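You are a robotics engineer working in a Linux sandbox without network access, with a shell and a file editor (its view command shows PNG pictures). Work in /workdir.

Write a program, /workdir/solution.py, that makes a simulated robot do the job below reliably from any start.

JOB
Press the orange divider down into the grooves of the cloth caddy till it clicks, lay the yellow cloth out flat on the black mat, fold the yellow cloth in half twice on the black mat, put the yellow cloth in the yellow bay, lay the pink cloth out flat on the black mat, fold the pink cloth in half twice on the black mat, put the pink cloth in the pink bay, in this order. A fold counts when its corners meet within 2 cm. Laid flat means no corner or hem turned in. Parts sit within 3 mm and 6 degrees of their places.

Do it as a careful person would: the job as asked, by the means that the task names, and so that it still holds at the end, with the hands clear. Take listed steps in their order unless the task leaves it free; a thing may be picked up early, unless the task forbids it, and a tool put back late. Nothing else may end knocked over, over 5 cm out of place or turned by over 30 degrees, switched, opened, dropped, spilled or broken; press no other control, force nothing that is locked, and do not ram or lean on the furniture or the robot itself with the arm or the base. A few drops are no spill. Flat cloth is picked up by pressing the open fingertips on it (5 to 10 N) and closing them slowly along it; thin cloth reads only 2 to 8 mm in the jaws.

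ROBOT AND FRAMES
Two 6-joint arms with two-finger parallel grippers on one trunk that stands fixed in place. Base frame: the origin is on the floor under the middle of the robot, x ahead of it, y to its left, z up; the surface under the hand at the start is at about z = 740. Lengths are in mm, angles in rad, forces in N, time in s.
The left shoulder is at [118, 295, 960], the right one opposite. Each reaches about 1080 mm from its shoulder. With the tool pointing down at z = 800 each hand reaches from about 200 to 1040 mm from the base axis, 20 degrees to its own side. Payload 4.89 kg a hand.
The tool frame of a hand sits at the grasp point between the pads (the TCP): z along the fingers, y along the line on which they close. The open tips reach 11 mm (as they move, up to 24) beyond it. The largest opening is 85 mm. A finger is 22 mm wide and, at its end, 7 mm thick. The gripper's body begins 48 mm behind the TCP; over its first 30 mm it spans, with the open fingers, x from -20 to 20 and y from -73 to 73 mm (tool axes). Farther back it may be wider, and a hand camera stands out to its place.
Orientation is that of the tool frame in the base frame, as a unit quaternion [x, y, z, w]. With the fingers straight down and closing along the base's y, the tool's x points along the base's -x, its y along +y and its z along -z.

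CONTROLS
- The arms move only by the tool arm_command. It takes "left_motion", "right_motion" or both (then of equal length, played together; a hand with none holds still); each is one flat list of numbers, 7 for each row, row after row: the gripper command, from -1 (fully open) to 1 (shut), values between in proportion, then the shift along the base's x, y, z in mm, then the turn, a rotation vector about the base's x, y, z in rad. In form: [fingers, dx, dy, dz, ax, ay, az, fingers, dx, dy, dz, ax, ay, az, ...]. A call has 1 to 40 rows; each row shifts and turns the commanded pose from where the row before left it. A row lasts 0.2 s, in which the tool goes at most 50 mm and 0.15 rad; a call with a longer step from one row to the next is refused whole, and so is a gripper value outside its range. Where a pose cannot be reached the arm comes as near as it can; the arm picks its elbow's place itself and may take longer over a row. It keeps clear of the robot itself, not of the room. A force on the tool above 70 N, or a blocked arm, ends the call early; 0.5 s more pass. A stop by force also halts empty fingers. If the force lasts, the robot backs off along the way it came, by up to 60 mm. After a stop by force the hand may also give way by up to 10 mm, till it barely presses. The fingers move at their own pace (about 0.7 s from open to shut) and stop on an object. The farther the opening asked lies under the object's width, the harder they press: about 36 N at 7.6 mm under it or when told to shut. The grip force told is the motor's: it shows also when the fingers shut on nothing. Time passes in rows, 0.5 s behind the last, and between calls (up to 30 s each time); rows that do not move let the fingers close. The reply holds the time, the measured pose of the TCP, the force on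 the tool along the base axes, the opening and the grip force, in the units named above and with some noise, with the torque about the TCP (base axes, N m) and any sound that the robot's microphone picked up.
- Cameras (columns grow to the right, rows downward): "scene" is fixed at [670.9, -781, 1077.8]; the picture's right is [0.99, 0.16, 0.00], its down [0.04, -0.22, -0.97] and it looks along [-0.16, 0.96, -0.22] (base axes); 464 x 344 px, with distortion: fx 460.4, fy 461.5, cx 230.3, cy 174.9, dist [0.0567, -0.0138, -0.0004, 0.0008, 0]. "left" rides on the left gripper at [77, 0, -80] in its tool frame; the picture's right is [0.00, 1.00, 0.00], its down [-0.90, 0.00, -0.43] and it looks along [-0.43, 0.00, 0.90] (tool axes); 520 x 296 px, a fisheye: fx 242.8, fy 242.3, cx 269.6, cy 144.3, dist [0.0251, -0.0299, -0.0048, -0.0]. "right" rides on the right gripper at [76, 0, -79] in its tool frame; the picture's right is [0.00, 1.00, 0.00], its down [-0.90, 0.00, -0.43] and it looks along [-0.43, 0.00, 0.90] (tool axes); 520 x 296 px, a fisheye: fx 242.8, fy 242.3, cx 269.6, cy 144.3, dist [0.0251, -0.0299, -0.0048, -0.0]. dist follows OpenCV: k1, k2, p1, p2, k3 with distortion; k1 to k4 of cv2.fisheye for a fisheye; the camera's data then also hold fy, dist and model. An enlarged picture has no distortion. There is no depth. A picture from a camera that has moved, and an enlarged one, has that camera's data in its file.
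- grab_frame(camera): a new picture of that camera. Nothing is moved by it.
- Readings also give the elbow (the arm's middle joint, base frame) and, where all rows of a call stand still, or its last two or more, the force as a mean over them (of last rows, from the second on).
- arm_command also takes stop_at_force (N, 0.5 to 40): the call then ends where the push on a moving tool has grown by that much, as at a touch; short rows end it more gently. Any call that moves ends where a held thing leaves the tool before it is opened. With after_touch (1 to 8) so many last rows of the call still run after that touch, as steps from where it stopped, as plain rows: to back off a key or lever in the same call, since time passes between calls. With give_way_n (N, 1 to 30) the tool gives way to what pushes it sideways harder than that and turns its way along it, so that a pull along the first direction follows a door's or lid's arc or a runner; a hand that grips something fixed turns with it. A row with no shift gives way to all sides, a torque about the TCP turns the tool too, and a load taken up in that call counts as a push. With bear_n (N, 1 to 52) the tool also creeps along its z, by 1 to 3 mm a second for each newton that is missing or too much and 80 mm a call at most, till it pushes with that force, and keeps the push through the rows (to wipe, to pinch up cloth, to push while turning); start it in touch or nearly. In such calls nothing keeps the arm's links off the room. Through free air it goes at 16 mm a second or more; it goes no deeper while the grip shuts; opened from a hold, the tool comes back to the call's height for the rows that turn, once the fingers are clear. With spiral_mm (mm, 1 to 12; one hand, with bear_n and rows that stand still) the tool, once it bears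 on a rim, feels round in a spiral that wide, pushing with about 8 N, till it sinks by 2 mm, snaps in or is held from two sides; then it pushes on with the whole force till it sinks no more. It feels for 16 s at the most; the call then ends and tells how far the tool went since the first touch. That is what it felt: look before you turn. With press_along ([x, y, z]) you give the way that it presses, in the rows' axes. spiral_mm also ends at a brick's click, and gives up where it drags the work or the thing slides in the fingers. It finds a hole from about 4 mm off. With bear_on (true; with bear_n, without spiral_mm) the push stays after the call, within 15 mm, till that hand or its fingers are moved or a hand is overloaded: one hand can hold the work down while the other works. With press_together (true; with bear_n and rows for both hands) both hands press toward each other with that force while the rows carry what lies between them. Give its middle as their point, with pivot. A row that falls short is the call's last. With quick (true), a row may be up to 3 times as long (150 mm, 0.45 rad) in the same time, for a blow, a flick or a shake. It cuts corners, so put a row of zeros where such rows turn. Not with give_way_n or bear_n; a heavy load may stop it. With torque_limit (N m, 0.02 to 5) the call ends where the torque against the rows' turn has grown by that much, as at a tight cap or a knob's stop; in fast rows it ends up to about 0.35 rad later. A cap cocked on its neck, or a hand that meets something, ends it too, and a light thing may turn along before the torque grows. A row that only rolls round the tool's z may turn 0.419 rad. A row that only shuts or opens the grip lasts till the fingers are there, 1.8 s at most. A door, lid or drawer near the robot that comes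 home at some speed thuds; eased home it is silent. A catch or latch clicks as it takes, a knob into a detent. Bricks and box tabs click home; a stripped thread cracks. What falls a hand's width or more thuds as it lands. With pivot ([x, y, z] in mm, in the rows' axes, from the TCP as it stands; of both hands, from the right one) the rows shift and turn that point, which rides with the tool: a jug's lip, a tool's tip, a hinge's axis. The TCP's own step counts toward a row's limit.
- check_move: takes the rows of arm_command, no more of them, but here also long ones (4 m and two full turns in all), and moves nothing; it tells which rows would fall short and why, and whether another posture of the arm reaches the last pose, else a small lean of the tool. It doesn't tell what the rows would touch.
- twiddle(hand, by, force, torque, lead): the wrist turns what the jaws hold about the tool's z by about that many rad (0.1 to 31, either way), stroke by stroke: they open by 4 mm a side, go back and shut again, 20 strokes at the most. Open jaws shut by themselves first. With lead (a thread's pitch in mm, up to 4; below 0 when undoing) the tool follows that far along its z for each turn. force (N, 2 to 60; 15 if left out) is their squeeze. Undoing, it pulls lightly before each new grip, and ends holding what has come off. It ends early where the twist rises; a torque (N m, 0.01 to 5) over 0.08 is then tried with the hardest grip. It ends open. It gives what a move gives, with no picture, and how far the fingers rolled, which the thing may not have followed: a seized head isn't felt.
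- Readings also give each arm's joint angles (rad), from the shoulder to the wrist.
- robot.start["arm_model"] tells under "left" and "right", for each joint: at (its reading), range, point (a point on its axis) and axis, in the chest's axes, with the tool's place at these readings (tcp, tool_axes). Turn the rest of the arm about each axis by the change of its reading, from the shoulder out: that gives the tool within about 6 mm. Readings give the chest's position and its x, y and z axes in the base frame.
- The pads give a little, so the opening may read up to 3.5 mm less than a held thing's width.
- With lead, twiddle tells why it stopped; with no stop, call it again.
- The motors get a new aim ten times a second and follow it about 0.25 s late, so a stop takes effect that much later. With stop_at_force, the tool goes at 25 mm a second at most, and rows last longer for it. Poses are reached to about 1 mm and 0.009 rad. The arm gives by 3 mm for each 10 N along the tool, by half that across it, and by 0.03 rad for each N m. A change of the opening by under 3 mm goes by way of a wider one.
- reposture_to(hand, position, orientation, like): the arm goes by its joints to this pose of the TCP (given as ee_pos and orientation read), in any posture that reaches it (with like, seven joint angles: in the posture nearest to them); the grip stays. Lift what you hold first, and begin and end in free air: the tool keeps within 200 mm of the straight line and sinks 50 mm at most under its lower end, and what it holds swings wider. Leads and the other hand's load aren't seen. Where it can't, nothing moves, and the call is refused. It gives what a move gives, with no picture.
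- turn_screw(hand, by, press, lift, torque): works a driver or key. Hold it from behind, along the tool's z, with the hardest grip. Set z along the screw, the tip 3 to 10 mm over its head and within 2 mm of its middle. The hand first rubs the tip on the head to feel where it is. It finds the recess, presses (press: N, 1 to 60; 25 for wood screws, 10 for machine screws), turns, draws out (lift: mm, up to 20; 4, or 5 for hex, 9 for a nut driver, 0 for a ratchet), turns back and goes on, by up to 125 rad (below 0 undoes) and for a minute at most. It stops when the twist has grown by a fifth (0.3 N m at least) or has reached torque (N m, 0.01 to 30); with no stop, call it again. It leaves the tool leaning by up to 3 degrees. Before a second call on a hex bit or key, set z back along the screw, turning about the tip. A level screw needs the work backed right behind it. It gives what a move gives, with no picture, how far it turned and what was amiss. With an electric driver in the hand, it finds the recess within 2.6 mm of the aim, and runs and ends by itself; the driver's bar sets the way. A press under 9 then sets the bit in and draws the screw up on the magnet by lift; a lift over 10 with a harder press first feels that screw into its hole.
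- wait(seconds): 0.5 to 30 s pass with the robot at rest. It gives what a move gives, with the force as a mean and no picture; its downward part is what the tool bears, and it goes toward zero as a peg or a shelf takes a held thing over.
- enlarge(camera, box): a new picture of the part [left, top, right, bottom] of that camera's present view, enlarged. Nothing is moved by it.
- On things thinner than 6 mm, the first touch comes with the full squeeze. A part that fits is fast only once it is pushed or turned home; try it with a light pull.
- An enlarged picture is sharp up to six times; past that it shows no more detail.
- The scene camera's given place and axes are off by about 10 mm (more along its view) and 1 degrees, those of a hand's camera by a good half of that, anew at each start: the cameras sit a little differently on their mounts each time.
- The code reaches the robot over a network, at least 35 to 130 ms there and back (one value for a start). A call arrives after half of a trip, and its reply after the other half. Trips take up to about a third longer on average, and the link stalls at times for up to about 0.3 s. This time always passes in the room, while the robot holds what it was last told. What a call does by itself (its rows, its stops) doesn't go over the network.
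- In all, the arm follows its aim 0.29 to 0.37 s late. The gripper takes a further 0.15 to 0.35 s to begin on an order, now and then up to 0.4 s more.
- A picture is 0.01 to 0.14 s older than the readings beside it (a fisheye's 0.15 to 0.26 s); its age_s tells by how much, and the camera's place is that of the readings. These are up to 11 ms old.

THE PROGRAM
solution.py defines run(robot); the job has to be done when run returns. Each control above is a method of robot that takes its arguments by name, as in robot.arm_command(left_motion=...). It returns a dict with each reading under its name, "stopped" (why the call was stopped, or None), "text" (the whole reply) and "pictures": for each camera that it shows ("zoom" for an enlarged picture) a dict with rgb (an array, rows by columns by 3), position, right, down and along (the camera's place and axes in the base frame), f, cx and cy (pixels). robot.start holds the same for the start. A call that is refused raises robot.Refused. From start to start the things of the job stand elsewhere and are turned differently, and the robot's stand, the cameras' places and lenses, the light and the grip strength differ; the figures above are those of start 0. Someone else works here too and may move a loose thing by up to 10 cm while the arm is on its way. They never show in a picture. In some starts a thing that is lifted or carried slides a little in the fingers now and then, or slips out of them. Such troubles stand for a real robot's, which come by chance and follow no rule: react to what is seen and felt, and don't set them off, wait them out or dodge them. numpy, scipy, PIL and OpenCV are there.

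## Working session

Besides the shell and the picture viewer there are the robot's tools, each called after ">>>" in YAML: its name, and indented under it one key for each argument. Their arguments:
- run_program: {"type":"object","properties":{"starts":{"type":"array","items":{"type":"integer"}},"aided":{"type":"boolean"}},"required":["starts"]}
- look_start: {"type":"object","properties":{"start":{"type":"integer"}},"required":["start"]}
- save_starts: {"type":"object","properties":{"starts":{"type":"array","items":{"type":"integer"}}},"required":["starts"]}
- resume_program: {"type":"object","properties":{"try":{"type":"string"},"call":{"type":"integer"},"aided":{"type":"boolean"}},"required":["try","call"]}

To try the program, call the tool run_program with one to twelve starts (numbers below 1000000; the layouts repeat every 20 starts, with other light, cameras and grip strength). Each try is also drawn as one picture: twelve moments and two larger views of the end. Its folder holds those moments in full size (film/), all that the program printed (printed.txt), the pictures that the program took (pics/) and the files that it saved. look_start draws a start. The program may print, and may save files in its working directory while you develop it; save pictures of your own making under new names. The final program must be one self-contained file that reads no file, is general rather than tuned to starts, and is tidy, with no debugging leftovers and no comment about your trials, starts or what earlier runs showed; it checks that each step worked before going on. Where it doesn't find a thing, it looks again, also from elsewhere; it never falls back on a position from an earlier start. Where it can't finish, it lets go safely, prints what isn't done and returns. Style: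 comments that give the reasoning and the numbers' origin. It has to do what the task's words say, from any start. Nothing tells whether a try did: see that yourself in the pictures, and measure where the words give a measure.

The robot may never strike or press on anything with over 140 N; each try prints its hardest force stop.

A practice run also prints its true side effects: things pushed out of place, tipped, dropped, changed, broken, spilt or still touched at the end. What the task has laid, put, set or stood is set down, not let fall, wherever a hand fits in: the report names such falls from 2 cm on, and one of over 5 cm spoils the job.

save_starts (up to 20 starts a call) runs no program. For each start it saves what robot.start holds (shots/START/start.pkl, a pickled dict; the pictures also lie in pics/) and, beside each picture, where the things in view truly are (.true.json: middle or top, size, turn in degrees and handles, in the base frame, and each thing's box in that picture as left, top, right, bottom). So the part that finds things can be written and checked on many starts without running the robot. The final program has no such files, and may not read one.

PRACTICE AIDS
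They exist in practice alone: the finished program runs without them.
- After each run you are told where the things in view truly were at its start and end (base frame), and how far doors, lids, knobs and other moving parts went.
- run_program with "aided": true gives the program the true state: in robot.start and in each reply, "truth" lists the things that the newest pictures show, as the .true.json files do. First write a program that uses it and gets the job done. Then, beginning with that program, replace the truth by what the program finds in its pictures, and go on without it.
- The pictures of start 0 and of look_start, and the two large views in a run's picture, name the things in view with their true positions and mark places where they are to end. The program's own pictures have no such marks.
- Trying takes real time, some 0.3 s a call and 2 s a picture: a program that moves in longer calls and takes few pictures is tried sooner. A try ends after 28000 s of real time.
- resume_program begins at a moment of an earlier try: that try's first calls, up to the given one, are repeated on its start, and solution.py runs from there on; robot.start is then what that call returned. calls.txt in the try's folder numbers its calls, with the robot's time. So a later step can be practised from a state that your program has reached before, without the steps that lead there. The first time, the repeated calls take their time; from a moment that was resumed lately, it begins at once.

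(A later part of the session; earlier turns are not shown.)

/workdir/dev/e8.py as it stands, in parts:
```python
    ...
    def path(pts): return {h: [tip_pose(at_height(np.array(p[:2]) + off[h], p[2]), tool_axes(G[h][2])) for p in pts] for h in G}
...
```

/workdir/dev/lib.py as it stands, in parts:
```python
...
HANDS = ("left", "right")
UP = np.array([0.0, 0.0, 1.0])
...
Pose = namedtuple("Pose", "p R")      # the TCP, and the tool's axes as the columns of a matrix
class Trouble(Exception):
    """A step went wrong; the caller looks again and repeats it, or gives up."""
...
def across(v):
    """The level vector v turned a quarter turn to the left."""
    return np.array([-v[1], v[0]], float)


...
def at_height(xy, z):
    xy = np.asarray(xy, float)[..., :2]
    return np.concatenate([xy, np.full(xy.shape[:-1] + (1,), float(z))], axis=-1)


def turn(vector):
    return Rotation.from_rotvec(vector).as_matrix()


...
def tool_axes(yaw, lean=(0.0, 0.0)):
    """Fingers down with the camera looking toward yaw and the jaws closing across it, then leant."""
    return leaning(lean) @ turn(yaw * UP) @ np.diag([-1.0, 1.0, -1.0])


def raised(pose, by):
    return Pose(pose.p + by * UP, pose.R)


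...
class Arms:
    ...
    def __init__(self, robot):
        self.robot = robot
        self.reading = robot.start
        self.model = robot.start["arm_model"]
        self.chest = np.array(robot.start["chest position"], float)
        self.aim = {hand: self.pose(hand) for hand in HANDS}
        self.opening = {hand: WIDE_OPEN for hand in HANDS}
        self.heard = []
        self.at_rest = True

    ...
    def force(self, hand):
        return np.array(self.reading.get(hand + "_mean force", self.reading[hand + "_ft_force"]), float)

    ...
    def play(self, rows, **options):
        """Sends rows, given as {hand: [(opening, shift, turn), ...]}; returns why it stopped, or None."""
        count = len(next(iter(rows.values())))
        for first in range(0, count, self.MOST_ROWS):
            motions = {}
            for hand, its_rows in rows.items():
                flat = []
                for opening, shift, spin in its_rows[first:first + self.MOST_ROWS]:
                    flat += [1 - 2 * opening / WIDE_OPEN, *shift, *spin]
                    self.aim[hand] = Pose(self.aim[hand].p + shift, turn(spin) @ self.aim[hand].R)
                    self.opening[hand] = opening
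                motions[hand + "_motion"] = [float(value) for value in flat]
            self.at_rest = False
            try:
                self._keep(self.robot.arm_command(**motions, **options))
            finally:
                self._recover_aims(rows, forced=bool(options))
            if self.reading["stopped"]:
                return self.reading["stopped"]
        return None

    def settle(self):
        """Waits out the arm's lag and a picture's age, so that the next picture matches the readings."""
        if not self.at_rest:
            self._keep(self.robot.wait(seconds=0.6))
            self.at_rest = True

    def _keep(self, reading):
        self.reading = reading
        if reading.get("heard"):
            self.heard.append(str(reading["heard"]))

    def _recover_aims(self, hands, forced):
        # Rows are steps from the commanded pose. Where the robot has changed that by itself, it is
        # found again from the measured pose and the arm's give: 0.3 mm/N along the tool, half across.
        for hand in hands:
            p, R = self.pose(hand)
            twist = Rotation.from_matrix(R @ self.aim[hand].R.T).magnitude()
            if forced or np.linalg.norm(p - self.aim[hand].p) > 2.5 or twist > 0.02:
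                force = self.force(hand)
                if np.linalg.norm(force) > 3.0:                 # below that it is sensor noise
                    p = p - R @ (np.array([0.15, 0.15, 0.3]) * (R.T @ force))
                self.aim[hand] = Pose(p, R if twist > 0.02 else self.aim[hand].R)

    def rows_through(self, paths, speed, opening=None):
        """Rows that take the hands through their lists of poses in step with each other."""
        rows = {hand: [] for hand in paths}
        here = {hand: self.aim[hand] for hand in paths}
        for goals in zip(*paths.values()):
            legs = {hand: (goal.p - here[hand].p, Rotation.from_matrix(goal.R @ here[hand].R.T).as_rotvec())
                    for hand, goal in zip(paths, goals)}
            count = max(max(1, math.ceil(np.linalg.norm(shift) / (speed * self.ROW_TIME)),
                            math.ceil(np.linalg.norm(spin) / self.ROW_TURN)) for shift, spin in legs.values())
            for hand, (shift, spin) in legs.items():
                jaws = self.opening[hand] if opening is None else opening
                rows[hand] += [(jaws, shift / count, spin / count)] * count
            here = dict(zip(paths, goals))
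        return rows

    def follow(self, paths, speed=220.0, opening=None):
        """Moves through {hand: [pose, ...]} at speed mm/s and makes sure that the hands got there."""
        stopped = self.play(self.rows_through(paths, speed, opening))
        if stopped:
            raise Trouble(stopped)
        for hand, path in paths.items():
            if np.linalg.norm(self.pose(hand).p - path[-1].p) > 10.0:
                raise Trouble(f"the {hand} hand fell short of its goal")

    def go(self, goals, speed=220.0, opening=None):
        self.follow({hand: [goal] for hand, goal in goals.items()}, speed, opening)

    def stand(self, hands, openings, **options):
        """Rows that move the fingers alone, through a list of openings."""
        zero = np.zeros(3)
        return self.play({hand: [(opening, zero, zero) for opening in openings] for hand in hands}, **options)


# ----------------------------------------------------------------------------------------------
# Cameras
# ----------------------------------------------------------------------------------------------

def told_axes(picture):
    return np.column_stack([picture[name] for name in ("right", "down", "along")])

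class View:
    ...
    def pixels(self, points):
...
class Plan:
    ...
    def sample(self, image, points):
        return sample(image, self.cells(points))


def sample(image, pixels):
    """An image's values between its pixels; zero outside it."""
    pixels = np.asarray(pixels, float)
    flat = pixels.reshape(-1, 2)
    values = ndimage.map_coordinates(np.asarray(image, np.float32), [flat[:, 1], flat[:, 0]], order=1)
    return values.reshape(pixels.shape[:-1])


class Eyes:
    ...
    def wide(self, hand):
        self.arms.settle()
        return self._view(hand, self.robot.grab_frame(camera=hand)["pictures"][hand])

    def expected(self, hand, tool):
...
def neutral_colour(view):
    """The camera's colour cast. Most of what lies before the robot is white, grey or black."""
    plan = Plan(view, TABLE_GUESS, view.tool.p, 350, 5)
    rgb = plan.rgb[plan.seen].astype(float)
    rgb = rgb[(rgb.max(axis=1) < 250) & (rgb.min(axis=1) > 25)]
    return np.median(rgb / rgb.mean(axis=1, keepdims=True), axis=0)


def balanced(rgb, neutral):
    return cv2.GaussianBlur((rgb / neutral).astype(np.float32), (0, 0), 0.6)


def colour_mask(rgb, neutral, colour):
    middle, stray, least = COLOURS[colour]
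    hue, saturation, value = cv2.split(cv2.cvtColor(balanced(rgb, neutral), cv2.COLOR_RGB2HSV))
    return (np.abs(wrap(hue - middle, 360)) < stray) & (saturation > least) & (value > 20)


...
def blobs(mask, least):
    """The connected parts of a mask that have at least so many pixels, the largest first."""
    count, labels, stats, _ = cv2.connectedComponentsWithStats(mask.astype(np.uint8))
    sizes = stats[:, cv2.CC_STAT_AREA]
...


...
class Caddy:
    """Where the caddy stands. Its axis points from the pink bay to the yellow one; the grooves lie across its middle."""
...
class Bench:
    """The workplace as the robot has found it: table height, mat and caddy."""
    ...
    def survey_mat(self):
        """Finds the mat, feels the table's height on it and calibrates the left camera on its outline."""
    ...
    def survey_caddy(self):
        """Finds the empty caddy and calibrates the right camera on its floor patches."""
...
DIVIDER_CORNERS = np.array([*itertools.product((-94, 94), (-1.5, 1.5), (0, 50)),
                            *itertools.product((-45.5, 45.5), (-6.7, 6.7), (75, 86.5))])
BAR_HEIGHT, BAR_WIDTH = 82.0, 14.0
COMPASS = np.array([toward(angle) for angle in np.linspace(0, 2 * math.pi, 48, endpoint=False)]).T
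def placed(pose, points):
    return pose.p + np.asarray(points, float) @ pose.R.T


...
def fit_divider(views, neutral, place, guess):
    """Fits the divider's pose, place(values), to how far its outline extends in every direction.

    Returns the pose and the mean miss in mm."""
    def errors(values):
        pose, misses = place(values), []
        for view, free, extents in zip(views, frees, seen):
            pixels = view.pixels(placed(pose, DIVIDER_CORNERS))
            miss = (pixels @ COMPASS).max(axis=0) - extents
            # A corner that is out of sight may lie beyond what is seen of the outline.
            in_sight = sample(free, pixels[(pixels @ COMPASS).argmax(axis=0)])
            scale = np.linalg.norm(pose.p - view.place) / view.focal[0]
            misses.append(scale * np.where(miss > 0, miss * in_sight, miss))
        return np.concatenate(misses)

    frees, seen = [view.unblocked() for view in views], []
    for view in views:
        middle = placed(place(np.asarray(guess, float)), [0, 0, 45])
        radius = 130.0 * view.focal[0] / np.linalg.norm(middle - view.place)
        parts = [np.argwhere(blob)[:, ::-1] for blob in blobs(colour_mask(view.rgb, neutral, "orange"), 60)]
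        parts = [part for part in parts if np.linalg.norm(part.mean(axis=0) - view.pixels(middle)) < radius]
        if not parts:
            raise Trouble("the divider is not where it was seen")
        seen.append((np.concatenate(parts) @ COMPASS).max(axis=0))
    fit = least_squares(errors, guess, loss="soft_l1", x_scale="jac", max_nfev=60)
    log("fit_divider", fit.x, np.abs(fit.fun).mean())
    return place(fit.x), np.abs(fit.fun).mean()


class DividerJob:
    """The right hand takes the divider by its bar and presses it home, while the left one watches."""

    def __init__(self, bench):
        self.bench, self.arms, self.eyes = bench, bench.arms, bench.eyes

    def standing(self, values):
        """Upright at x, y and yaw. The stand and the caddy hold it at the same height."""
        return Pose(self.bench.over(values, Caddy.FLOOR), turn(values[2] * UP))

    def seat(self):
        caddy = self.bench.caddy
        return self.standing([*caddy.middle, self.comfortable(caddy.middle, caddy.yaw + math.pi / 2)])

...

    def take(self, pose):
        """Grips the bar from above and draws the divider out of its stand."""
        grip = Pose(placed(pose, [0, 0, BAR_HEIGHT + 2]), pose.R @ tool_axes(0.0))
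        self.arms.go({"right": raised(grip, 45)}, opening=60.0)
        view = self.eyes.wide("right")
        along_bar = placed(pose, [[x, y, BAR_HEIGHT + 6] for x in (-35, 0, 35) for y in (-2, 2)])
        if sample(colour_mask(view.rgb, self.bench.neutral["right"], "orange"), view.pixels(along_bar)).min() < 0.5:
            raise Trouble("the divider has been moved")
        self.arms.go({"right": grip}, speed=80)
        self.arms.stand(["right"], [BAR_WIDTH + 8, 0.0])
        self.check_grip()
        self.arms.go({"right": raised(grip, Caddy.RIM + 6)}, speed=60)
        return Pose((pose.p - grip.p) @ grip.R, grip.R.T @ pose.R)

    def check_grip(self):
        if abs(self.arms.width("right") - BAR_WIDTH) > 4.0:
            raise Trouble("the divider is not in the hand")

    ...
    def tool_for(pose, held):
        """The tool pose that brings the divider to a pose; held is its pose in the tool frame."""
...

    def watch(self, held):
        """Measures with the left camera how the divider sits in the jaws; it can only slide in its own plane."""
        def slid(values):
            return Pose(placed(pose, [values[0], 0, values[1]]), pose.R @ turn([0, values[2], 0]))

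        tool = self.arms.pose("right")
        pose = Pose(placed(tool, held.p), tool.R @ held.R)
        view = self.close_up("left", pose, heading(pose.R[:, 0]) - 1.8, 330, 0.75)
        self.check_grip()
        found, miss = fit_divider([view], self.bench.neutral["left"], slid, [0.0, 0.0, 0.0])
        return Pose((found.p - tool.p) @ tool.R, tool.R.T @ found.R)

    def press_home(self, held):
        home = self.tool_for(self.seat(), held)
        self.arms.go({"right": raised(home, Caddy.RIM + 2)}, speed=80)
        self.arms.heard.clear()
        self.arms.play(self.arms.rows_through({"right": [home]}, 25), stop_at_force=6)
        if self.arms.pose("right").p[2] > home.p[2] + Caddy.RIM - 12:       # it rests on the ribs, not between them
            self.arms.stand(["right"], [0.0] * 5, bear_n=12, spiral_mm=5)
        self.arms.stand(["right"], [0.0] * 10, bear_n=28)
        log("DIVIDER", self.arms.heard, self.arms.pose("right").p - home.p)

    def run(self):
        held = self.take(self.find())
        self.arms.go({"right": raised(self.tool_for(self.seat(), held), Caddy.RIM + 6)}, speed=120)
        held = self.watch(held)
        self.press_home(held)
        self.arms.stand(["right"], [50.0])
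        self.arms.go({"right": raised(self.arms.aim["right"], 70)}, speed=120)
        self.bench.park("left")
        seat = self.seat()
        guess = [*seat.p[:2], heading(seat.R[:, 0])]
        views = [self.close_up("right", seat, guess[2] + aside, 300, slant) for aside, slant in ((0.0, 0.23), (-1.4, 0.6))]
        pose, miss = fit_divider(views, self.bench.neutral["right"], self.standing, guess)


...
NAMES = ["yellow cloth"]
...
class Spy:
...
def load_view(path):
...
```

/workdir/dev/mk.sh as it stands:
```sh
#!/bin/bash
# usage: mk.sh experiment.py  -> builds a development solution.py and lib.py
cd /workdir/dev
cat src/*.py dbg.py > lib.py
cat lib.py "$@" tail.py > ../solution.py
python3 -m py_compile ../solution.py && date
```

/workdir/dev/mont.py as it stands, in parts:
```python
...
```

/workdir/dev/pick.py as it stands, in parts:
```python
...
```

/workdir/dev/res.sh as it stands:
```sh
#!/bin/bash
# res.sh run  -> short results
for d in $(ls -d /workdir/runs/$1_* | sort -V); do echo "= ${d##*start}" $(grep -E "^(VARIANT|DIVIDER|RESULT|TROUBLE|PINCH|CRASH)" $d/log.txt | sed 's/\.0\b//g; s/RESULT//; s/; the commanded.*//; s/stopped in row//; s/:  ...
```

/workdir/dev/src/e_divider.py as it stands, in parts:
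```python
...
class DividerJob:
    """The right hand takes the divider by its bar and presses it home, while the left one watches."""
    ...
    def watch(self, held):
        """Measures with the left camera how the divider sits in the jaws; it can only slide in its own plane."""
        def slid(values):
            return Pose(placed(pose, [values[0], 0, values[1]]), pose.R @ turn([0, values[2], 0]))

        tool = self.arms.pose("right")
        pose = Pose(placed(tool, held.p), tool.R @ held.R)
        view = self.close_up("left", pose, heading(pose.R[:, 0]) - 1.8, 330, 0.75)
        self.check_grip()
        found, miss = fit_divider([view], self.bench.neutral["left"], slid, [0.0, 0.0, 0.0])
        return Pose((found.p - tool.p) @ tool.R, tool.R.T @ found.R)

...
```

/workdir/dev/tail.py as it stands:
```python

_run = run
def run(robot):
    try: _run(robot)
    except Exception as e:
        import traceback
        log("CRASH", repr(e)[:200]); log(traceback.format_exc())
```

```bash
cd /workdir/dev; for s in 020_start40 020_start46 020_start44 020_start47 019_start21; do grep -h -E "TRUE|^RESULT f1|^VARIANT" ../runs/$s/log.txt | grep -E -B1 "RESULT f1|VARIANT" | grep -E -A2 VARIANT | grep -v "^--" | sed 's/open.*//; s/ *TRUE.*cloth//' | paste - - ; done; grep -A9 "RESULT hang" ../runs/020_start40/log.txt | head -10 | cut -c1-190; python3 pick.py 020 4 390 44,42 "RESULT f1:0:0" "RESULT f1:1:0" "RESULT f1:0:1" "RESULT f1:1:1"
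```

```text
VARIANT | y A5 B3 C2	 [[549, 298, 744], [558, 290, 741], [859, 283, 741], [853, 287, 743]] top 756 
VARIANT | p A5 B1 C0	 [[543, 293, 743], [547, 285, 741], [849, 287, 741], [846, 291, 742]] top 753 
VARIANT | y A2 B1 C1	 [[546, 305, 745], [555, 296, 741], [856, 290, 741], [850, 293, 743]] top 753 
VARIANT | p A2 B3 C2	 [[541, 300, 745], [544, 292, 741], [845, 299, 741], [844, 301, 742]] top 753 
VARIANT | y A3 B1 C1	 [[547, 304, 744], [556, 297, 741], [856, 291, 741], [851, 294, 743]] top 753 
VARIANT | p A3 B3 C2	 [[544, 301, 744], [546, 293, 741], [848, 296, 741], [846, 299, 742]] top 753 
VARIANT | y A0 B3 C0	 [[543, 299, 745], [551, 289, 741], [850, 292, 741], [846, 298, 741]] top 755 
VARIANT | p A0 B1 C1	 [[540, 301, 743], [543, 295, 741], [841, 297, 741], [842, 298, 743]] top 753 
VARIANT | y V2 R0	 [[546, 302, 746], [556, 292, 741], [856, 293, 741], [850, 299, 742]] top 755 
VARIANT | p V0 R1	 [[546, 302, 744], [547, 291, 741], [849, 296, 741], [848, 299, 743]] top 754 
RESULT hang [28, 32, 23, 23]
    #93 [141s real 285] L n=15 p=[833.9, 160.5, 772.8] F=[-0.1, 0.2, -0.7] w=2.8 g=7.0 R n=15 p=[569.4, 168.4, 771.9] F=[0.0, 0.6, 1.1] w=2.7 g=6.3  
    #94 [143s real 290] L n=1 p=[833.9, 160.8, 772.8] F=[-0.08, -0.11, 0.06] w=35.6 g=0.1 R n=1 p=[568.5, 168.9, 771.3] F=[-0.07, -0.17, 0.22] w=35.5 g=0.1  
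    #95 [144s real 292] L n=1 p=[834.0, 160.8, 767.5] F=[-0.1, 0.0, -0.5] w=35.6 g=0.0 R n=1 p=[568.6, 169.0, 766.2] F=[-0.3, -0.6, 0.4] w=35.5 g=0.1  
    #96 [146s real 297] L n=7 p=[834.3, 161.0, 765.4] F=[-0.49, -0.02, 2.28] w=35.9 g=0.2 R n=7 p=[568.5, 168.3, 765.1] F=[-0.12, -0.3, 2.72] w=35.8 g=0.7  
    #97 [148s real 302] L n=5 p=[834.1, 152.3, 765.2] F=[0.18, 0.7, 3.28] w=35.9 g=0.2 R n=5 p=[568.8, 159.9, 765.4] F=[-0.02, 0.52, 3.04] w=35.8 g=0.9  
    #98 [149s real 305] L n=4 p=[834.2, 151.7, 833.6] F=[1.2, -0.2, 0.7] w=35.5 g=0.1 R n=4 p=[568.6, 159.3, 833.0] F=[0.5, 0.3, -0.1] w=35.4 g=0.1  
    #99 [152s real 309] R n=12 p=[429.6, -200.4, 998.1] F=[-0.1, -0.1, 0.7] w=35.4 g=0.1  
    #100 [155s real 311] L n=7 p=[679.1, 231.1, 1069.5] F=[-0.3, 0.2, 0.5] w=84.7 g=0.0  
    #101 [156s real 312]  
```

View /workdir/dev/m.png

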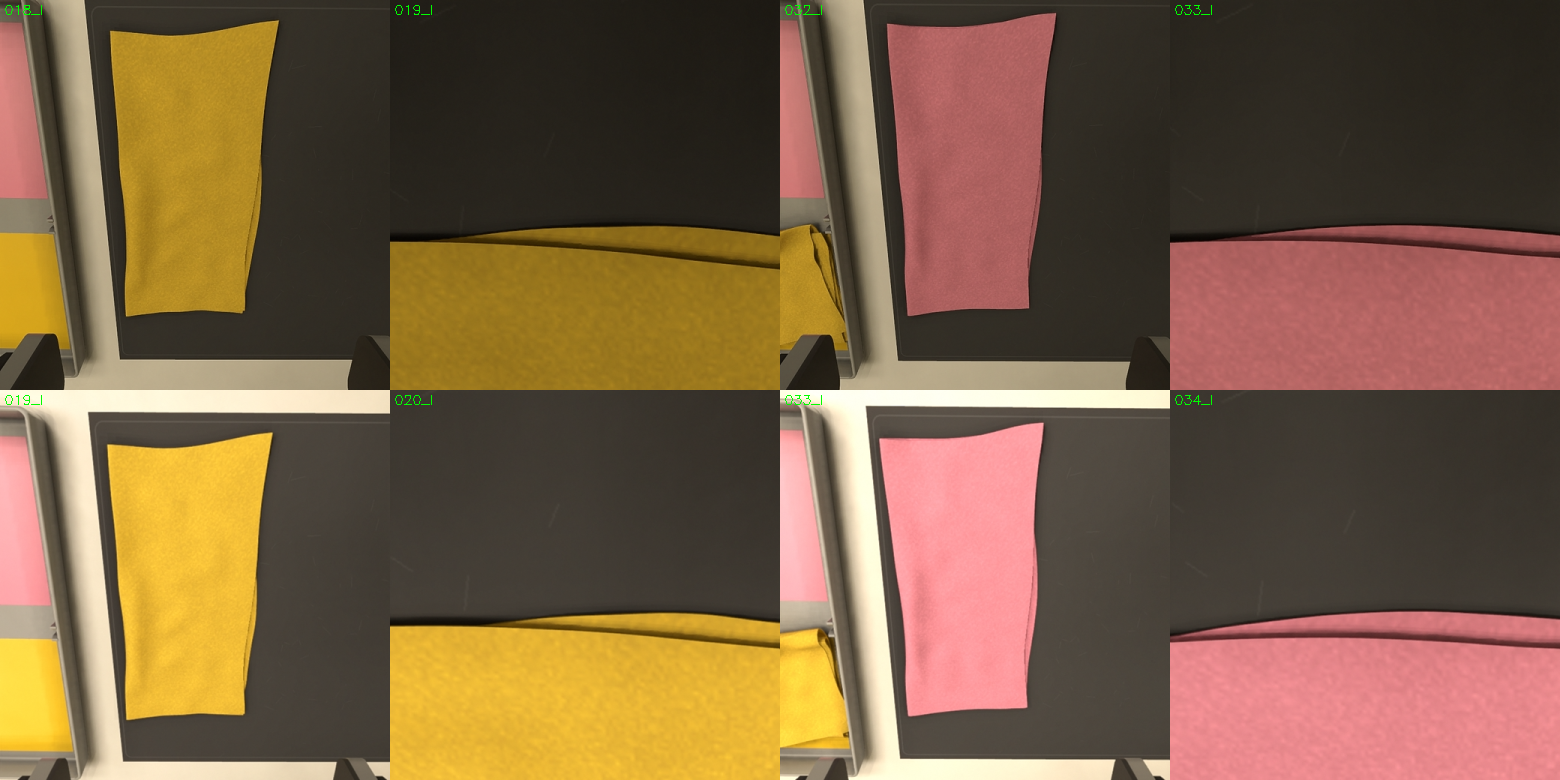

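```bash
cd /workdir/dev; for r in 008 009 010 011; do echo "## $r"; ./res.sh $r 90 2>/dev/null | cut -c1-170 | head -12; done; sed -n 1,12p e7.py
```

```text
## 008
= 0 VARIANT slide 16 3
= 1 VARIANT slide 16 6
= 2 VARIANT slide 26 4
= 3 VARIANT pinch 25 24
= 4
= 5
## 009
= 0 VARIANT 25 24 0 0 fold1 [159,217] [5,34] fold2 [[16,85],[-255,105],[0,0],[7,40]]
= 1 VARIANT 25 24 0.80 0 fold1 [156,224] [-10,47] fold2 [[-8,123],[-275,92],[0,0],[-9,60]]
= 2 VARIANT 25 24 1.57 0 fold1 [145,192] [-23,33] fold2 [[-37,98],[-218,89],[0,0],[-40,13]]
= 3 VARIANT 28 36 0 0
= 4 VARIANT 28 36 0.80 0 fold1 [167,214] [-12,46] fold2 [[-7,92],[-269,90],[0,0],[-4,61]]
= 5 VARIANT 28 36 1.57 0 fold1 [193,184] [-19,42] fold2 [[-81,242],[-292,67],[0,0],[-19,39]]
= 6 VARIANT 16 30 0 0
= 7 VARIANT 16 30 0.80 0
= 8 VARIANT 16 30 1.57 0 fold1 [25,-41] [-2,10] fold2 [[-51,-17],[-153,148],[0,0],[-8,6]]
= 9 VARIANT 25 30 0 0.50
= 10 VARIANT 25 30 0.80 0.50 fold1 [177,204] [0,43] fold2 [[5,96],[-263,101],[0,0],[-3,20]]
= 11 VARIANT 12 30 0.80 0.50
## 010
= 0
## 011
= 0 VARIANT 31 30 3
= 1 VARIANT 38 36 3
= 2 VARIANT 24 24 3
= 3 VARIANT 30 40 3
= 4 VARIANT 31 30 2 TROUBLE 1 (left hand) lost
= 5 VARIANT 38 36 2 TROUBLE 8 (left hand) lost
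= 6 VARIANT 24 24 2 TROUBLE 4 (left hand) lost
= 7 VARIANT 30 40 2
= 8 VARIANT 31 30 1
= 9 VARIANT 38 36 1
= 10 VARIANT 24 24 1
= 11 VARIANT 30 40 1

def run(robot):
    x = X(robot); a = x.arms
    a.go({"left": Pose(np.array([620, 420, 900.]), tool_axes(0)), "right": Pose(np.array([600, 0, 900.]), tool_axes(0))})
    def can(tag, L, R):
        kw = {}
        for h, g in (("left", L), ("right", R)):
            off = unit(L.p - R.p) * (80 if h == "left" else -80)
            rows = [0.3, *(g.p + off - a.aim[h].p), *Rotation.from_matrix(g.R @ a.aim[h].R.T).as_rotvec(), 0.3, *(-off), 0, 0, 0]
            kw[h + "_motion"] = [float(v) for v in rows]
        t = robot.check_move(**kw)["text"]
        log("CAN", tag, "ok" if "every row" in t else t[:230])
```

```bash
cd /workdir/dev; sed -i 's/- 1.8, 330, 0.75)/- 1.8, 400, 0.9)/' src/e_divider.py; cat > e17.py <<'EOF'

def run(robot):
    robot = Spy(robot); NAMES[:] = ["handled divider"]
    b = Bench(robot); a = b.arms
    b.survey_mat(); b.survey_caddy()
    DividerJob(b).run()
EOF
./mk.sh e17.py
```

```text
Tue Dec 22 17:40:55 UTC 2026
```

>>> run_program:
  starts: [66,71]
  aided: true

```text
start 66: the program ran to its end; ended at 68 s after 50 calls; force stops 0; side effects: none; picture: runs/022_start66/film.png
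truly, at the start (base frame, mm): handled divider middle [607.0, -171.0, 788.0], turned -6.0 degrees; yellow cloth middle [630.0, 671.0, 755.0], its own corners [[554.0, 775.0, 747.0], [553.0, 568.0, 744.0], [705.0, 582.0, 741.0], [712.0, 776.0, 741.0]], 36% lying open; black mat top [730.0, 330.0, 740.0], turned 90.0 degrees; yellow bay top [828.0, 0.0, 744.0], turned 90.0 degrees; pink cloth middle [831.0, 671.0, 754.0], its own corners [[723.0, 769.0, 743.0], [744.0, 579.0, 741.0], [886.0, 574.0, 741.0], [900.0, 764.0, 741.0]], 37% lying open; pink bay top [632.0, 0.0, 744.0], turned 90.0 degrees; cloth caddy middle [730.0, 0.0, 760.0], turned -90.0 degrees; divider stand middle [607.0, -171.0, 751.0], turned -6.0 degrees
truly, at the end (base frame, mm): handled divider middle [607.0, -171.0, 788.0], turned -6.0 degrees; yellow cloth middle [630.0, 671.0, 755.0], its own corners [[554.0, 775.0, 747.0], [553.0, 568.0, 744.0], [705.0, 582.0, 741.0], [712.0, 776.0, 741.0]], 36% lying open; black mat top [730.0, 330.0, 740.0], turned 90.0 degrees; yellow bay top [828.0, 0.0, 744.0], turned 90.0 degrees; pink cloth middle [831.0, 671.0, 754.0], its own corners [[723.0, 769.0, 743.0], [744.0, 579.0, 741.0], [886.0, 574.0, 741.0], [900.0, 764.0, 741.0]], 37% lying open; pink bay top [632.0, 0.0, 744.0], turned 90.0 degrees; divider stand middle [607.0, -171.0, 751.0], turned -6.0 degrees; cloth caddy middle [730.0, 0.0, 760.0], turned -90.0 degrees; carriage plate middle [540.0, -370.0, 762.0], turned -90.0 degrees; carriage rest middle [540.0, -370.0, 747.0], turned -90.0 degrees; silicone spacer middle [380.0, -305.0, 749.0], turned -90.0 degrees; silicone spacer middle [392.0, -355.0, 749.0], turned -90.0 degrees; silicone spacer middle [380.0, -405.0, 749.0], turned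 -90.0 degrees; silicone spacer middle [392.0, -455.0, 749.0], turned -90.0 degrees

start 71: the program ran to its end; ended at 95 s after 65 calls; force stops 0; side effects: none; picture: runs/022_start71/film.png
truly, at the start (base frame, mm): handled divider middle [750.0, -177.0, 788.0], turned -26.0 degrees; yellow cloth middle [630.0, 671.0, 755.0], its own corners [[554.0, 775.0, 747.0], [554.0, 568.0, 744.0], [705.0, 582.0, 741.0], [712.0, 776.0, 741.0]], 36% lying open; black mat top [730.0, 330.0, 740.0], turned 90.0 degrees; yellow bay top [828.0, 0.0, 744.0], turned 90.0 degrees; pink cloth middle [831.0, 671.0, 754.0], its own corners [[723.0, 769.0, 743.0], [744.0, 578.0, 741.0], [887.0, 573.0, 741.0], [900.0, 764.0, 741.0]], 37% lying open; pink bay top [632.0, 0.0, 744.0], turned 90.0 degrees; cloth caddy middle [730.0, 0.0, 760.0], turned -90.0 degrees; divider stand middle [750.0, -177.0, 751.0], turned -26.0 degrees
truly, at the end (base frame, mm): handled divider middle [730.0, 2.0, 785.0], turned 90.0 degrees; yellow cloth middle [630.0, 671.0, 755.0], its own corners [[554.0, 775.0, 747.0], [554.0, 568.0, 744.0], [705.0, 582.0, 741.0], [712.0, 776.0, 741.0]], 36% lying open; black mat top [730.0, 330.0, 740.0], turned 90.0 degrees; yellow bay top [746.0, 216.0, 744.0], turned 116.0 degrees; pink cloth middle [831.0, 671.0, 754.0], its own corners [[723.0, 769.0, 743.0], [744.0, 578.0, 741.0], [887.0, 573.0, 741.0], [900.0, 764.0, 741.0]], 37% lying open; pink bay top [571.0, 129.0, 744.0], turned 116.0 degrees; divider stand middle [750.0, -176.0, 751.0], turned -26.0 degrees; cloth caddy middle [659.0, 172.0, 760.0], turned -64.0 degrees; carriage plate middle [540.0, -370.0, 762.0], turned -90.0 degrees
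```

```bash
cd /workdir/dev; grep -h -E "^(fit_div|DIVIDER|TROUBLE|CRASH)" ../runs/022_*/log.txt | cut -c1-150; grep -B4 "^DIVIDER" ../runs/022_start66/log.txt | cut -c1-220; python3 mont.py 3 400 $(ls ../runs/022_start66/v/*.png | tail -3)
```

```text
fit_divider [606.9, -170.1, -0.1] 3.30
CRASH Trouble('the divider does not stand upright')
fit_divider [749.9, -176.5, -0.4] 0.85
fit_divider [-0.7, -13.4, -0.0] 0.87
DIVIDER [] [0.44, 0.6, -4.5]
CRASH Trouble('the right hand fell short of its goal')
```

View /workdir/dev/m.png

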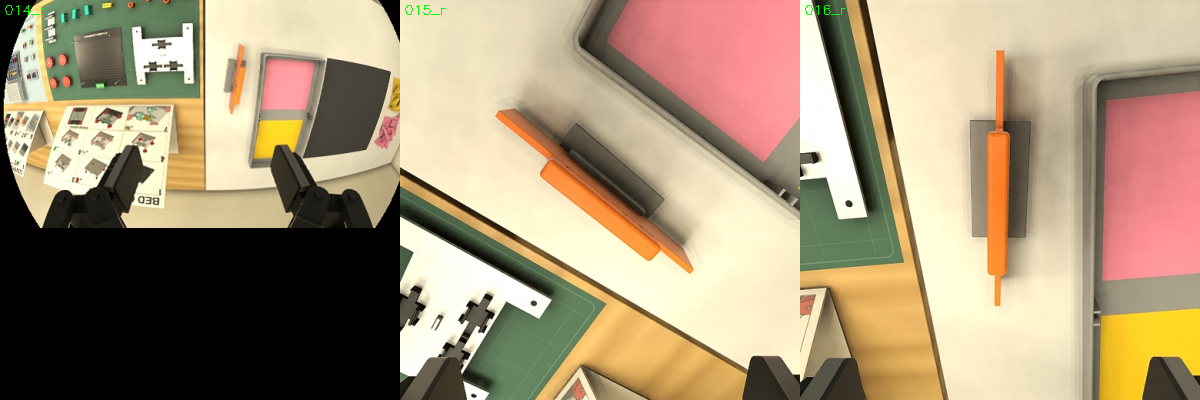

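```bash
cd /workdir/dev; grep -A40 "^fit_divider" ../runs/022_start71/log.txt | grep -v "^  *File\|^ *self\|Traceback" | cut -c1-200 | head -32; python3 mont.py 4 380 $(ls ../runs/022_start71/v/*.png | tail -8)
```

```text
fit_divider [749.9, -176.5, -0.4] 0.85
    #51 [70s real 66] R n=3 p=[750.0, -179.1, 874.5] F=[0.4, -0.4, 0.2] w=60.4 g=0.0  
    #52 [72s real 67]  
      TRUE handled divider [750.0, -177.0, 788.0] -26.00 0 [744.0, 833.0]
    view v/017_r
    #54 [73s real 69] R n=3 p=[751.0, -177.0, 828.2] F=[0.0, 0.1, -0.2] w=60.4 g=0.1  
    #55 [75s real 71] R n=2 p=[751.0, -177.1, 828.2] F=[-0.12, -0.06, -0.19] w=13.5 g=36.7  
    #56 [77s real 74] R n=4 p=[751.2, -175.0, 874.4] F=[0.2, 0.3, -1.0] w=14.0 g=37.3  
    #57 [81s real 80] R n=15 p=[732.4, 1.1, 873.5] F=[1.4, -0.6, -0.1] w=14.0 g=36.8  
    #58 [84s real 84] L n=14 p=[534.8, 42.7, 1071.3] F=[0.0, -1.0, 0.9] w=85.0 g=0.0  
    #59 [85s real 86]  
      TRUE handled divider [732.0, 0.0, 821.0] 90.00 1 [776.0, 865.0]
    view v/018_l
fit_divider [-0.7, -13.4, -0.0] 0.87
    #61 [86s real 89] R n=1 p=[729.3, 2.3, 884.6] F=[0.4, -0.4, -1.3] w=14.0 g=36.1  
    #62 [89s real 93] R n=9 p=[728.9, 3.1, 842.1] F=[-0.5, 0.2, -0.9] w=14.0 g=36.8  
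    #63 [92s real 97] R n=10 p=[730.1, 2.9, 837.3] F=[-1.66, -2.69, 21.31] w=14.0 g=37.2  
DIVIDER [] [0.44, 0.6, -4.5]
    #64 [94s real 99] R n=1 p=[730.7, 2.8, 837.0] F=[-0.15, -0.14, 0.44] w=49.9 g=0.1  
    #65 [95s real 101] R n=3 p=[728.6, 2.0, 893.0] F=[-0.4, -1.0, 0.0] w=49.9 g=0.3  
CRASH Trouble('the right hand fell short of its goal')
    try: _run(robot)
         ~~~~^^^^^^^
    DividerJob(b).run()
    ~~~~~~~~~~~~~~~~~^^
    ~~~~~~~~~~~~^^^^^^^^^^^^^^^^^^^^^^^^^^^^^^^^^^^^^^^^^^^^^^^^^^^^^^^^^^
    ~~~~~~~~~~~^^^^^^^^^^^^^^^^^^^^^^^^^^^^^^^^^^^^^^^^^^^^^^^^^^^^^^^^^^^^^^^^
    raise Trouble(f"the {hand} hand fell short of its goal")
<run_path>.Trouble: the right hand fell short of its goal
```

View /workdir/dev/m.png

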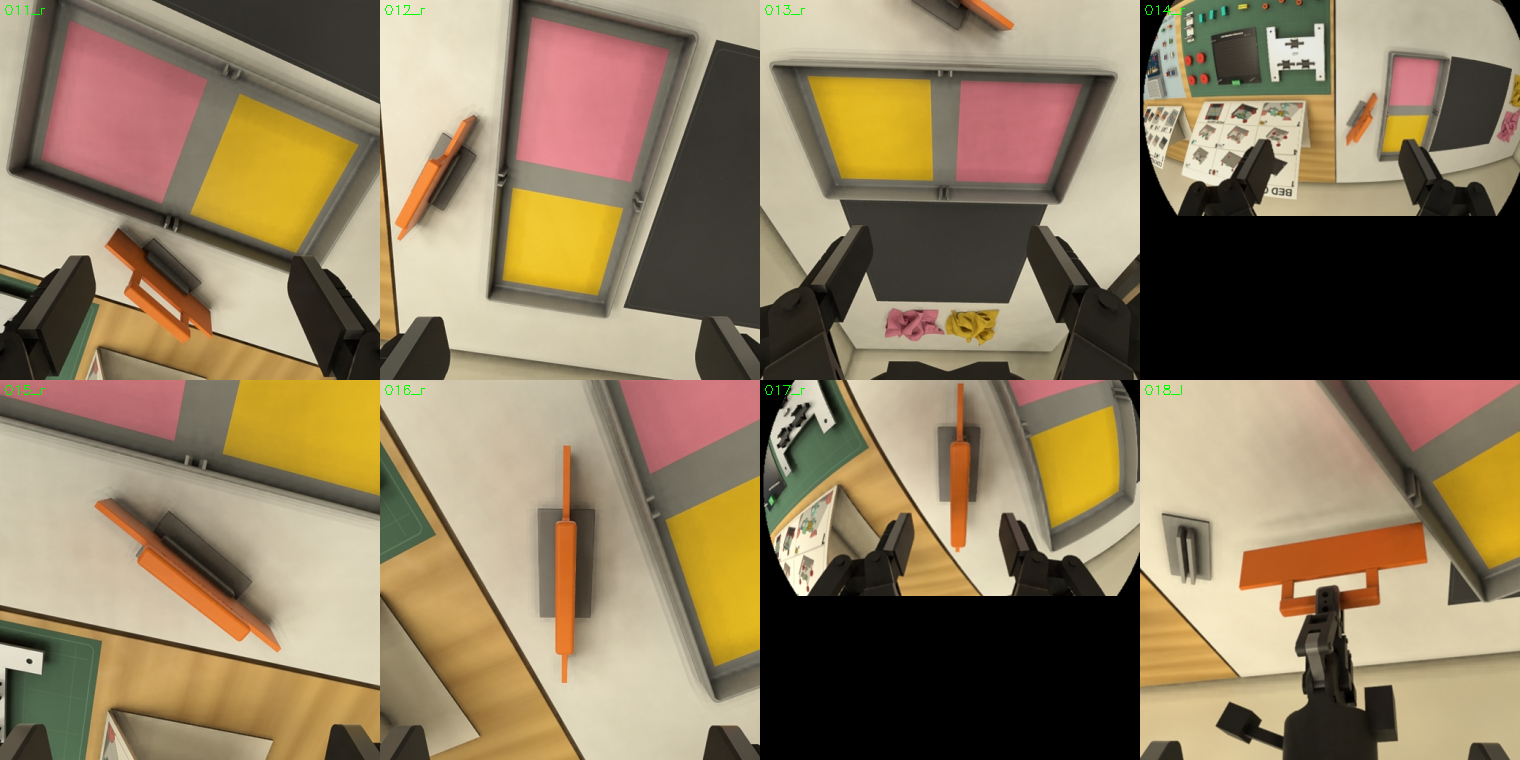

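```bash
cd /workdir/dev; tail -5 ../runs/022_start71/calls.txt | cut -c1-400; grep "#6[3-5] " ../runs/022_start71/log.txt | cut -c100-
```

```text
61 86.5 s arm_command
62 89.0 s arm_command
63 91.7 s arm_command
64 93.7 s arm_command
65 95.0 s arm_command
```

```bash
cd /workdir/dev; grep -h fit_edges ../runs/022_*/log.txt | cut -c1-200; python3 - <<'EOF'
s=open('src/a_motion.py').read()
old=s[s.index("            try:\n                self._keep(self.robot.arm_command"):s.index("    def rows_through")]
new='''            try:
                self._keep(self.robot.arm_command(**motions, **options))
                stopped = self.reading["stopped"]
                self.felt = {hand: self.force(hand) for hand in HANDS}
            finally:
                self._recover_aims(rows, 0.0 if options else 2.0)
            if stopped:
                return stopped
        return None

    def settle(self):
        """Waits out the arm's lag and a picture's age, so that the next picture matches the readings."""
        if not self.at_rest:
            self._keep(self.robot.wait(seconds=0.6))
            self.at_rest = True

    def _keep(self, reading):
        self.reading = reading
        if reading.get("heard"):
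            self.heard.append(str(reading["heard"]))

    def _recover_aims(self, hands, tolerance):
        # Rows are steps from the commanded pose. Where the robot has changed that by itself, it is
        # found again from the pose at rest and the arm's give: 0.3 mm/N along the tool, half across.
        def astray(hand):
            return np.linalg.norm(self.pose(hand).p - self.aim[hand].p) > tolerance or twisted(hand)

        def twisted(hand):
            return Rotation.from_matrix(self.pose(hand).R @ self.aim[hand].R.T).magnitude() > 0.02

        if any(astray(hand) for hand in hands):
            self.settle()
        for hand in filter(astray, hands):
            (p, R), force = self.pose(hand), self.force(hand)
            if np.linalg.norm(force) > 3.0:                 # below that it is sensor noise
                p = p - R @ (np.array([0.15, 0.15, 0.3]) * (R.T @ force))
            self.aim[hand] = Pose(p, R if twisted(hand) else self.aim[hand].R)

'''
s=s.replace(old,new)
old=s[s.index("    def follow("):s.index("    def stand(")]
new='''    def follow(self, paths, speed=220.0, opening=None):
        """Moves through {hand: [pose, ...]} at speed mm/s and makes sure that the hands got there."""
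        for _ in range(2):
            stopped = self.play(self.rows_through(paths, speed, opening))
            if stopped:
                raise Trouble(stopped)
            paths = {hand: path[-1:] for hand, path in paths.items()}
            short = [hand for hand, path in paths.items() if np.linalg.norm(self.pose(hand).p - path[0].p) > 8.0]
            if not short:
                return
            if np.linalg.norm(self.felt[short[0]]) > 8.0:
                break
        raise Trouble(f"the {short[0]} hand fell short of its goal")

    def go(self, goals, speed=220.0, opening=None):
        self.follow({hand: [goal] for hand, goal in goals.items()}, speed, opening)

    def go_exactly(self, goals, speed=220.0, opening=None):
        """Also takes out the millimetre or two by which the arm misses a pose."""
        self.go(goals, speed, opening)
        self._recover_aims(goals, 0.0)
        self.go(goals)

'''
s=s.replace(old,new).replace("        self.heard = []\n","        self.felt = {hand: np.zeros(3) for hand in HANDS}       # the force during the last move\n        self.heard = []\n")
open('src/a_motion.py','w').write(s)

s=open('src/e_divider.py').read()
s=s.replace('''        parts = [np.argwhere(blob)[:, ::-1] for blob in blobs(colour_mask(view.rgb, neutral, "orange"), 60)]
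''','''        # Thin fringes along other things' edges can be orange too; they have no inside.
        parts = [np.argwhere(blob)[:, ::-1] for blob in blobs(colour_mask(view.rgb, neutral, "orange"), 60)
                 if ndimage.binary_erosion(blob, iterations=2).any()]
''')
old=s[s.index("    def take("):s.index("    def check_grip")]
new='''    def take(self, pose):
        """Grips the bar from above, deep in the jaws so that a slide does not lose it, and draws it out."""
        grip = Pose(placed(pose, [0, 0, BAR_HEIGHT - 5]), pose.R @ tool_axes(0.0))
        self.arms.go({"right": raised(grip, 50)}, opening=60.0)
        view = self.eyes.wide("right")
        along_bar = placed(pose, [[x, y, BAR_HEIGHT + 6] for x in (-35, 0, 35) for y in (-2, 2)])
        if sample(colour_mask(view.rgb, self.bench.neutral["right"], "orange"), view.pixels(along_bar)).min() < 0.5:
            raise Trouble("the divider has been moved")
        self.arms.go_exactly({"right": grip}, speed=80)
        self.arms.stand(["right"], [BAR_WIDTH + 8, 0.0])
        self.check_grip()
        self.arms.go({"right": raised(grip, self.CARRY)}, speed=60)
        return Pose((pose.p - grip.p) @ grip.R, grip.R.T @ pose.R)

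'''
s=s.replace(old,new)
s=s.replace('''watches."""

    def __init__''','''watches."""

    CARRY = Caddy.RIM + 32.0        # clears the rim even if the bar slides down to the fingertips

    def __init__''')
s=s.replace('''self.tool_for(self.seat(), held), Caddy.RIM + 6)}, speed=120)''','''self.tool_for(self.seat(), held), self.CARRY)}, speed=120)''')
s=s.replace('''self.arms.go({"right": raised(home, Caddy.RIM + 2)}, speed=80)''','''self.arms.go_exactly({"right": raised(home, Caddy.RIM + 2)}, speed=80)''')
s=s.replace('''        tool = self.arms.pose("right")
        pose = Pose(placed(tool, held.p)''','''        self.arms.settle()
        tool = self.arms.pose("right")
        pose = Pose(placed(tool, held.p)''')
open('src/e_divider.py','w').write(s)
EOF
cat > t8.py <<'EOF'
from lib import *
import lib; lib.log=print
d='../runs/022_start66/v/'
n=neutral_colour(load_view(d+'002_r')); V=[load_view(d+'015_r'),load_view(d+'016_r')]
print(n,[[(b.sum(),np.argwhere(b).mean(0).round()) for b in blobs(colour_mask(v.rgb,n,'orange'),60)] for v in V])
fit_divider(V,n,lambda v: Pose(at_height(v,744),turn(v[2]*UP)),[600,-175,-.15])
EOF
./mk.sh e17.py; python3 t8.py
```

```text
fit_edges [730.1, 330.5, 199.9, 199.9, 1.6] [-3.21, -7.6, -1.7] [7.64, -5.33, -0.81] 0.14
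fit_edges [730.0, 0.3, -0.0, 1.0] [2.06, 0.31, 2.39] [-16.6, 1.9, 4.1] 0.07
fit_edges [729.2, 329.9, 199.5, 199.5, 1.6] [-0.33, 5.41, -8.28] [-3.45, -0.4, -4.27] 0.19
fit_edges [729.7, -0.1, 0.0, 1.0] [0.56, -1.14, 3.19] [-3.25, -1.95, -7.36] 0.18
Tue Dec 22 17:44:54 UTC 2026
[1.09580838 1.0332059  0.87096774] [[(np.int64(8002), array([247., 244.]))], [(np.int64(5995), array([235., 257.]))]]
fit_divider [ 6.06913406e+02 -1.70110750e+02 -1.06921890e-01] 3.258897608306776
```

```bash
cd /workdir/dev; cat >> t8.py <<'EOF'
for v in V:
    hsv=cv2.cvtColor(balanced(v.rgb,n),cv2.COLOR_RGB2HSV)
    pose=Pose(np.array([607,-171,744.]),turn(-.107*UP))
    for p in ([90,0,50],[-90,0,50],[0,0,89]):
        c,r=v.pixels(placed(pose,p)).round().astype(int); print(p, hsv[r,c].round(2), v.rgb[r,c])
    P=np.argwhere(colour_mask(v.rgb,n,'orange')&blobs(colour_mask(v.rgb,n,'orange'),60)[0])[:,::-1]
    print(((v.pixels(placed(pose,DIVIDER_CORNERS))@COMPASS).max(0)-(P@COMPASS).max(0)).round()[::3])
EOF
python3 t8.py | tail -8
```

```text
[90, 0, 50] [ 31.25   0.74 232.04] [254 155  53]
[-90, 0, 50] [ 23.2    0.74 232.46] [255 131  52]
[0, 0, 89] [ 26.65   0.67 232.45] [255 151  67]
[ 0.  1.  1.  3.  5.  4.  2.  2.  2.  1.  1. -0.  1.  8.  6. -1.]
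[90, 0, 50] [ 30.83   0.74 231.66] [255 154  52]
[-90, 0, 50] [ 23.88   0.77 231.91] [254 128  46]
[0, 0, 89] [ 26.07   0.79 232.15] [255 134  44]
[-2.  6. 14. 19. 22. 23. 20.  9.  2.  2.  2.  2.  1. -0. -1. -2.]
```

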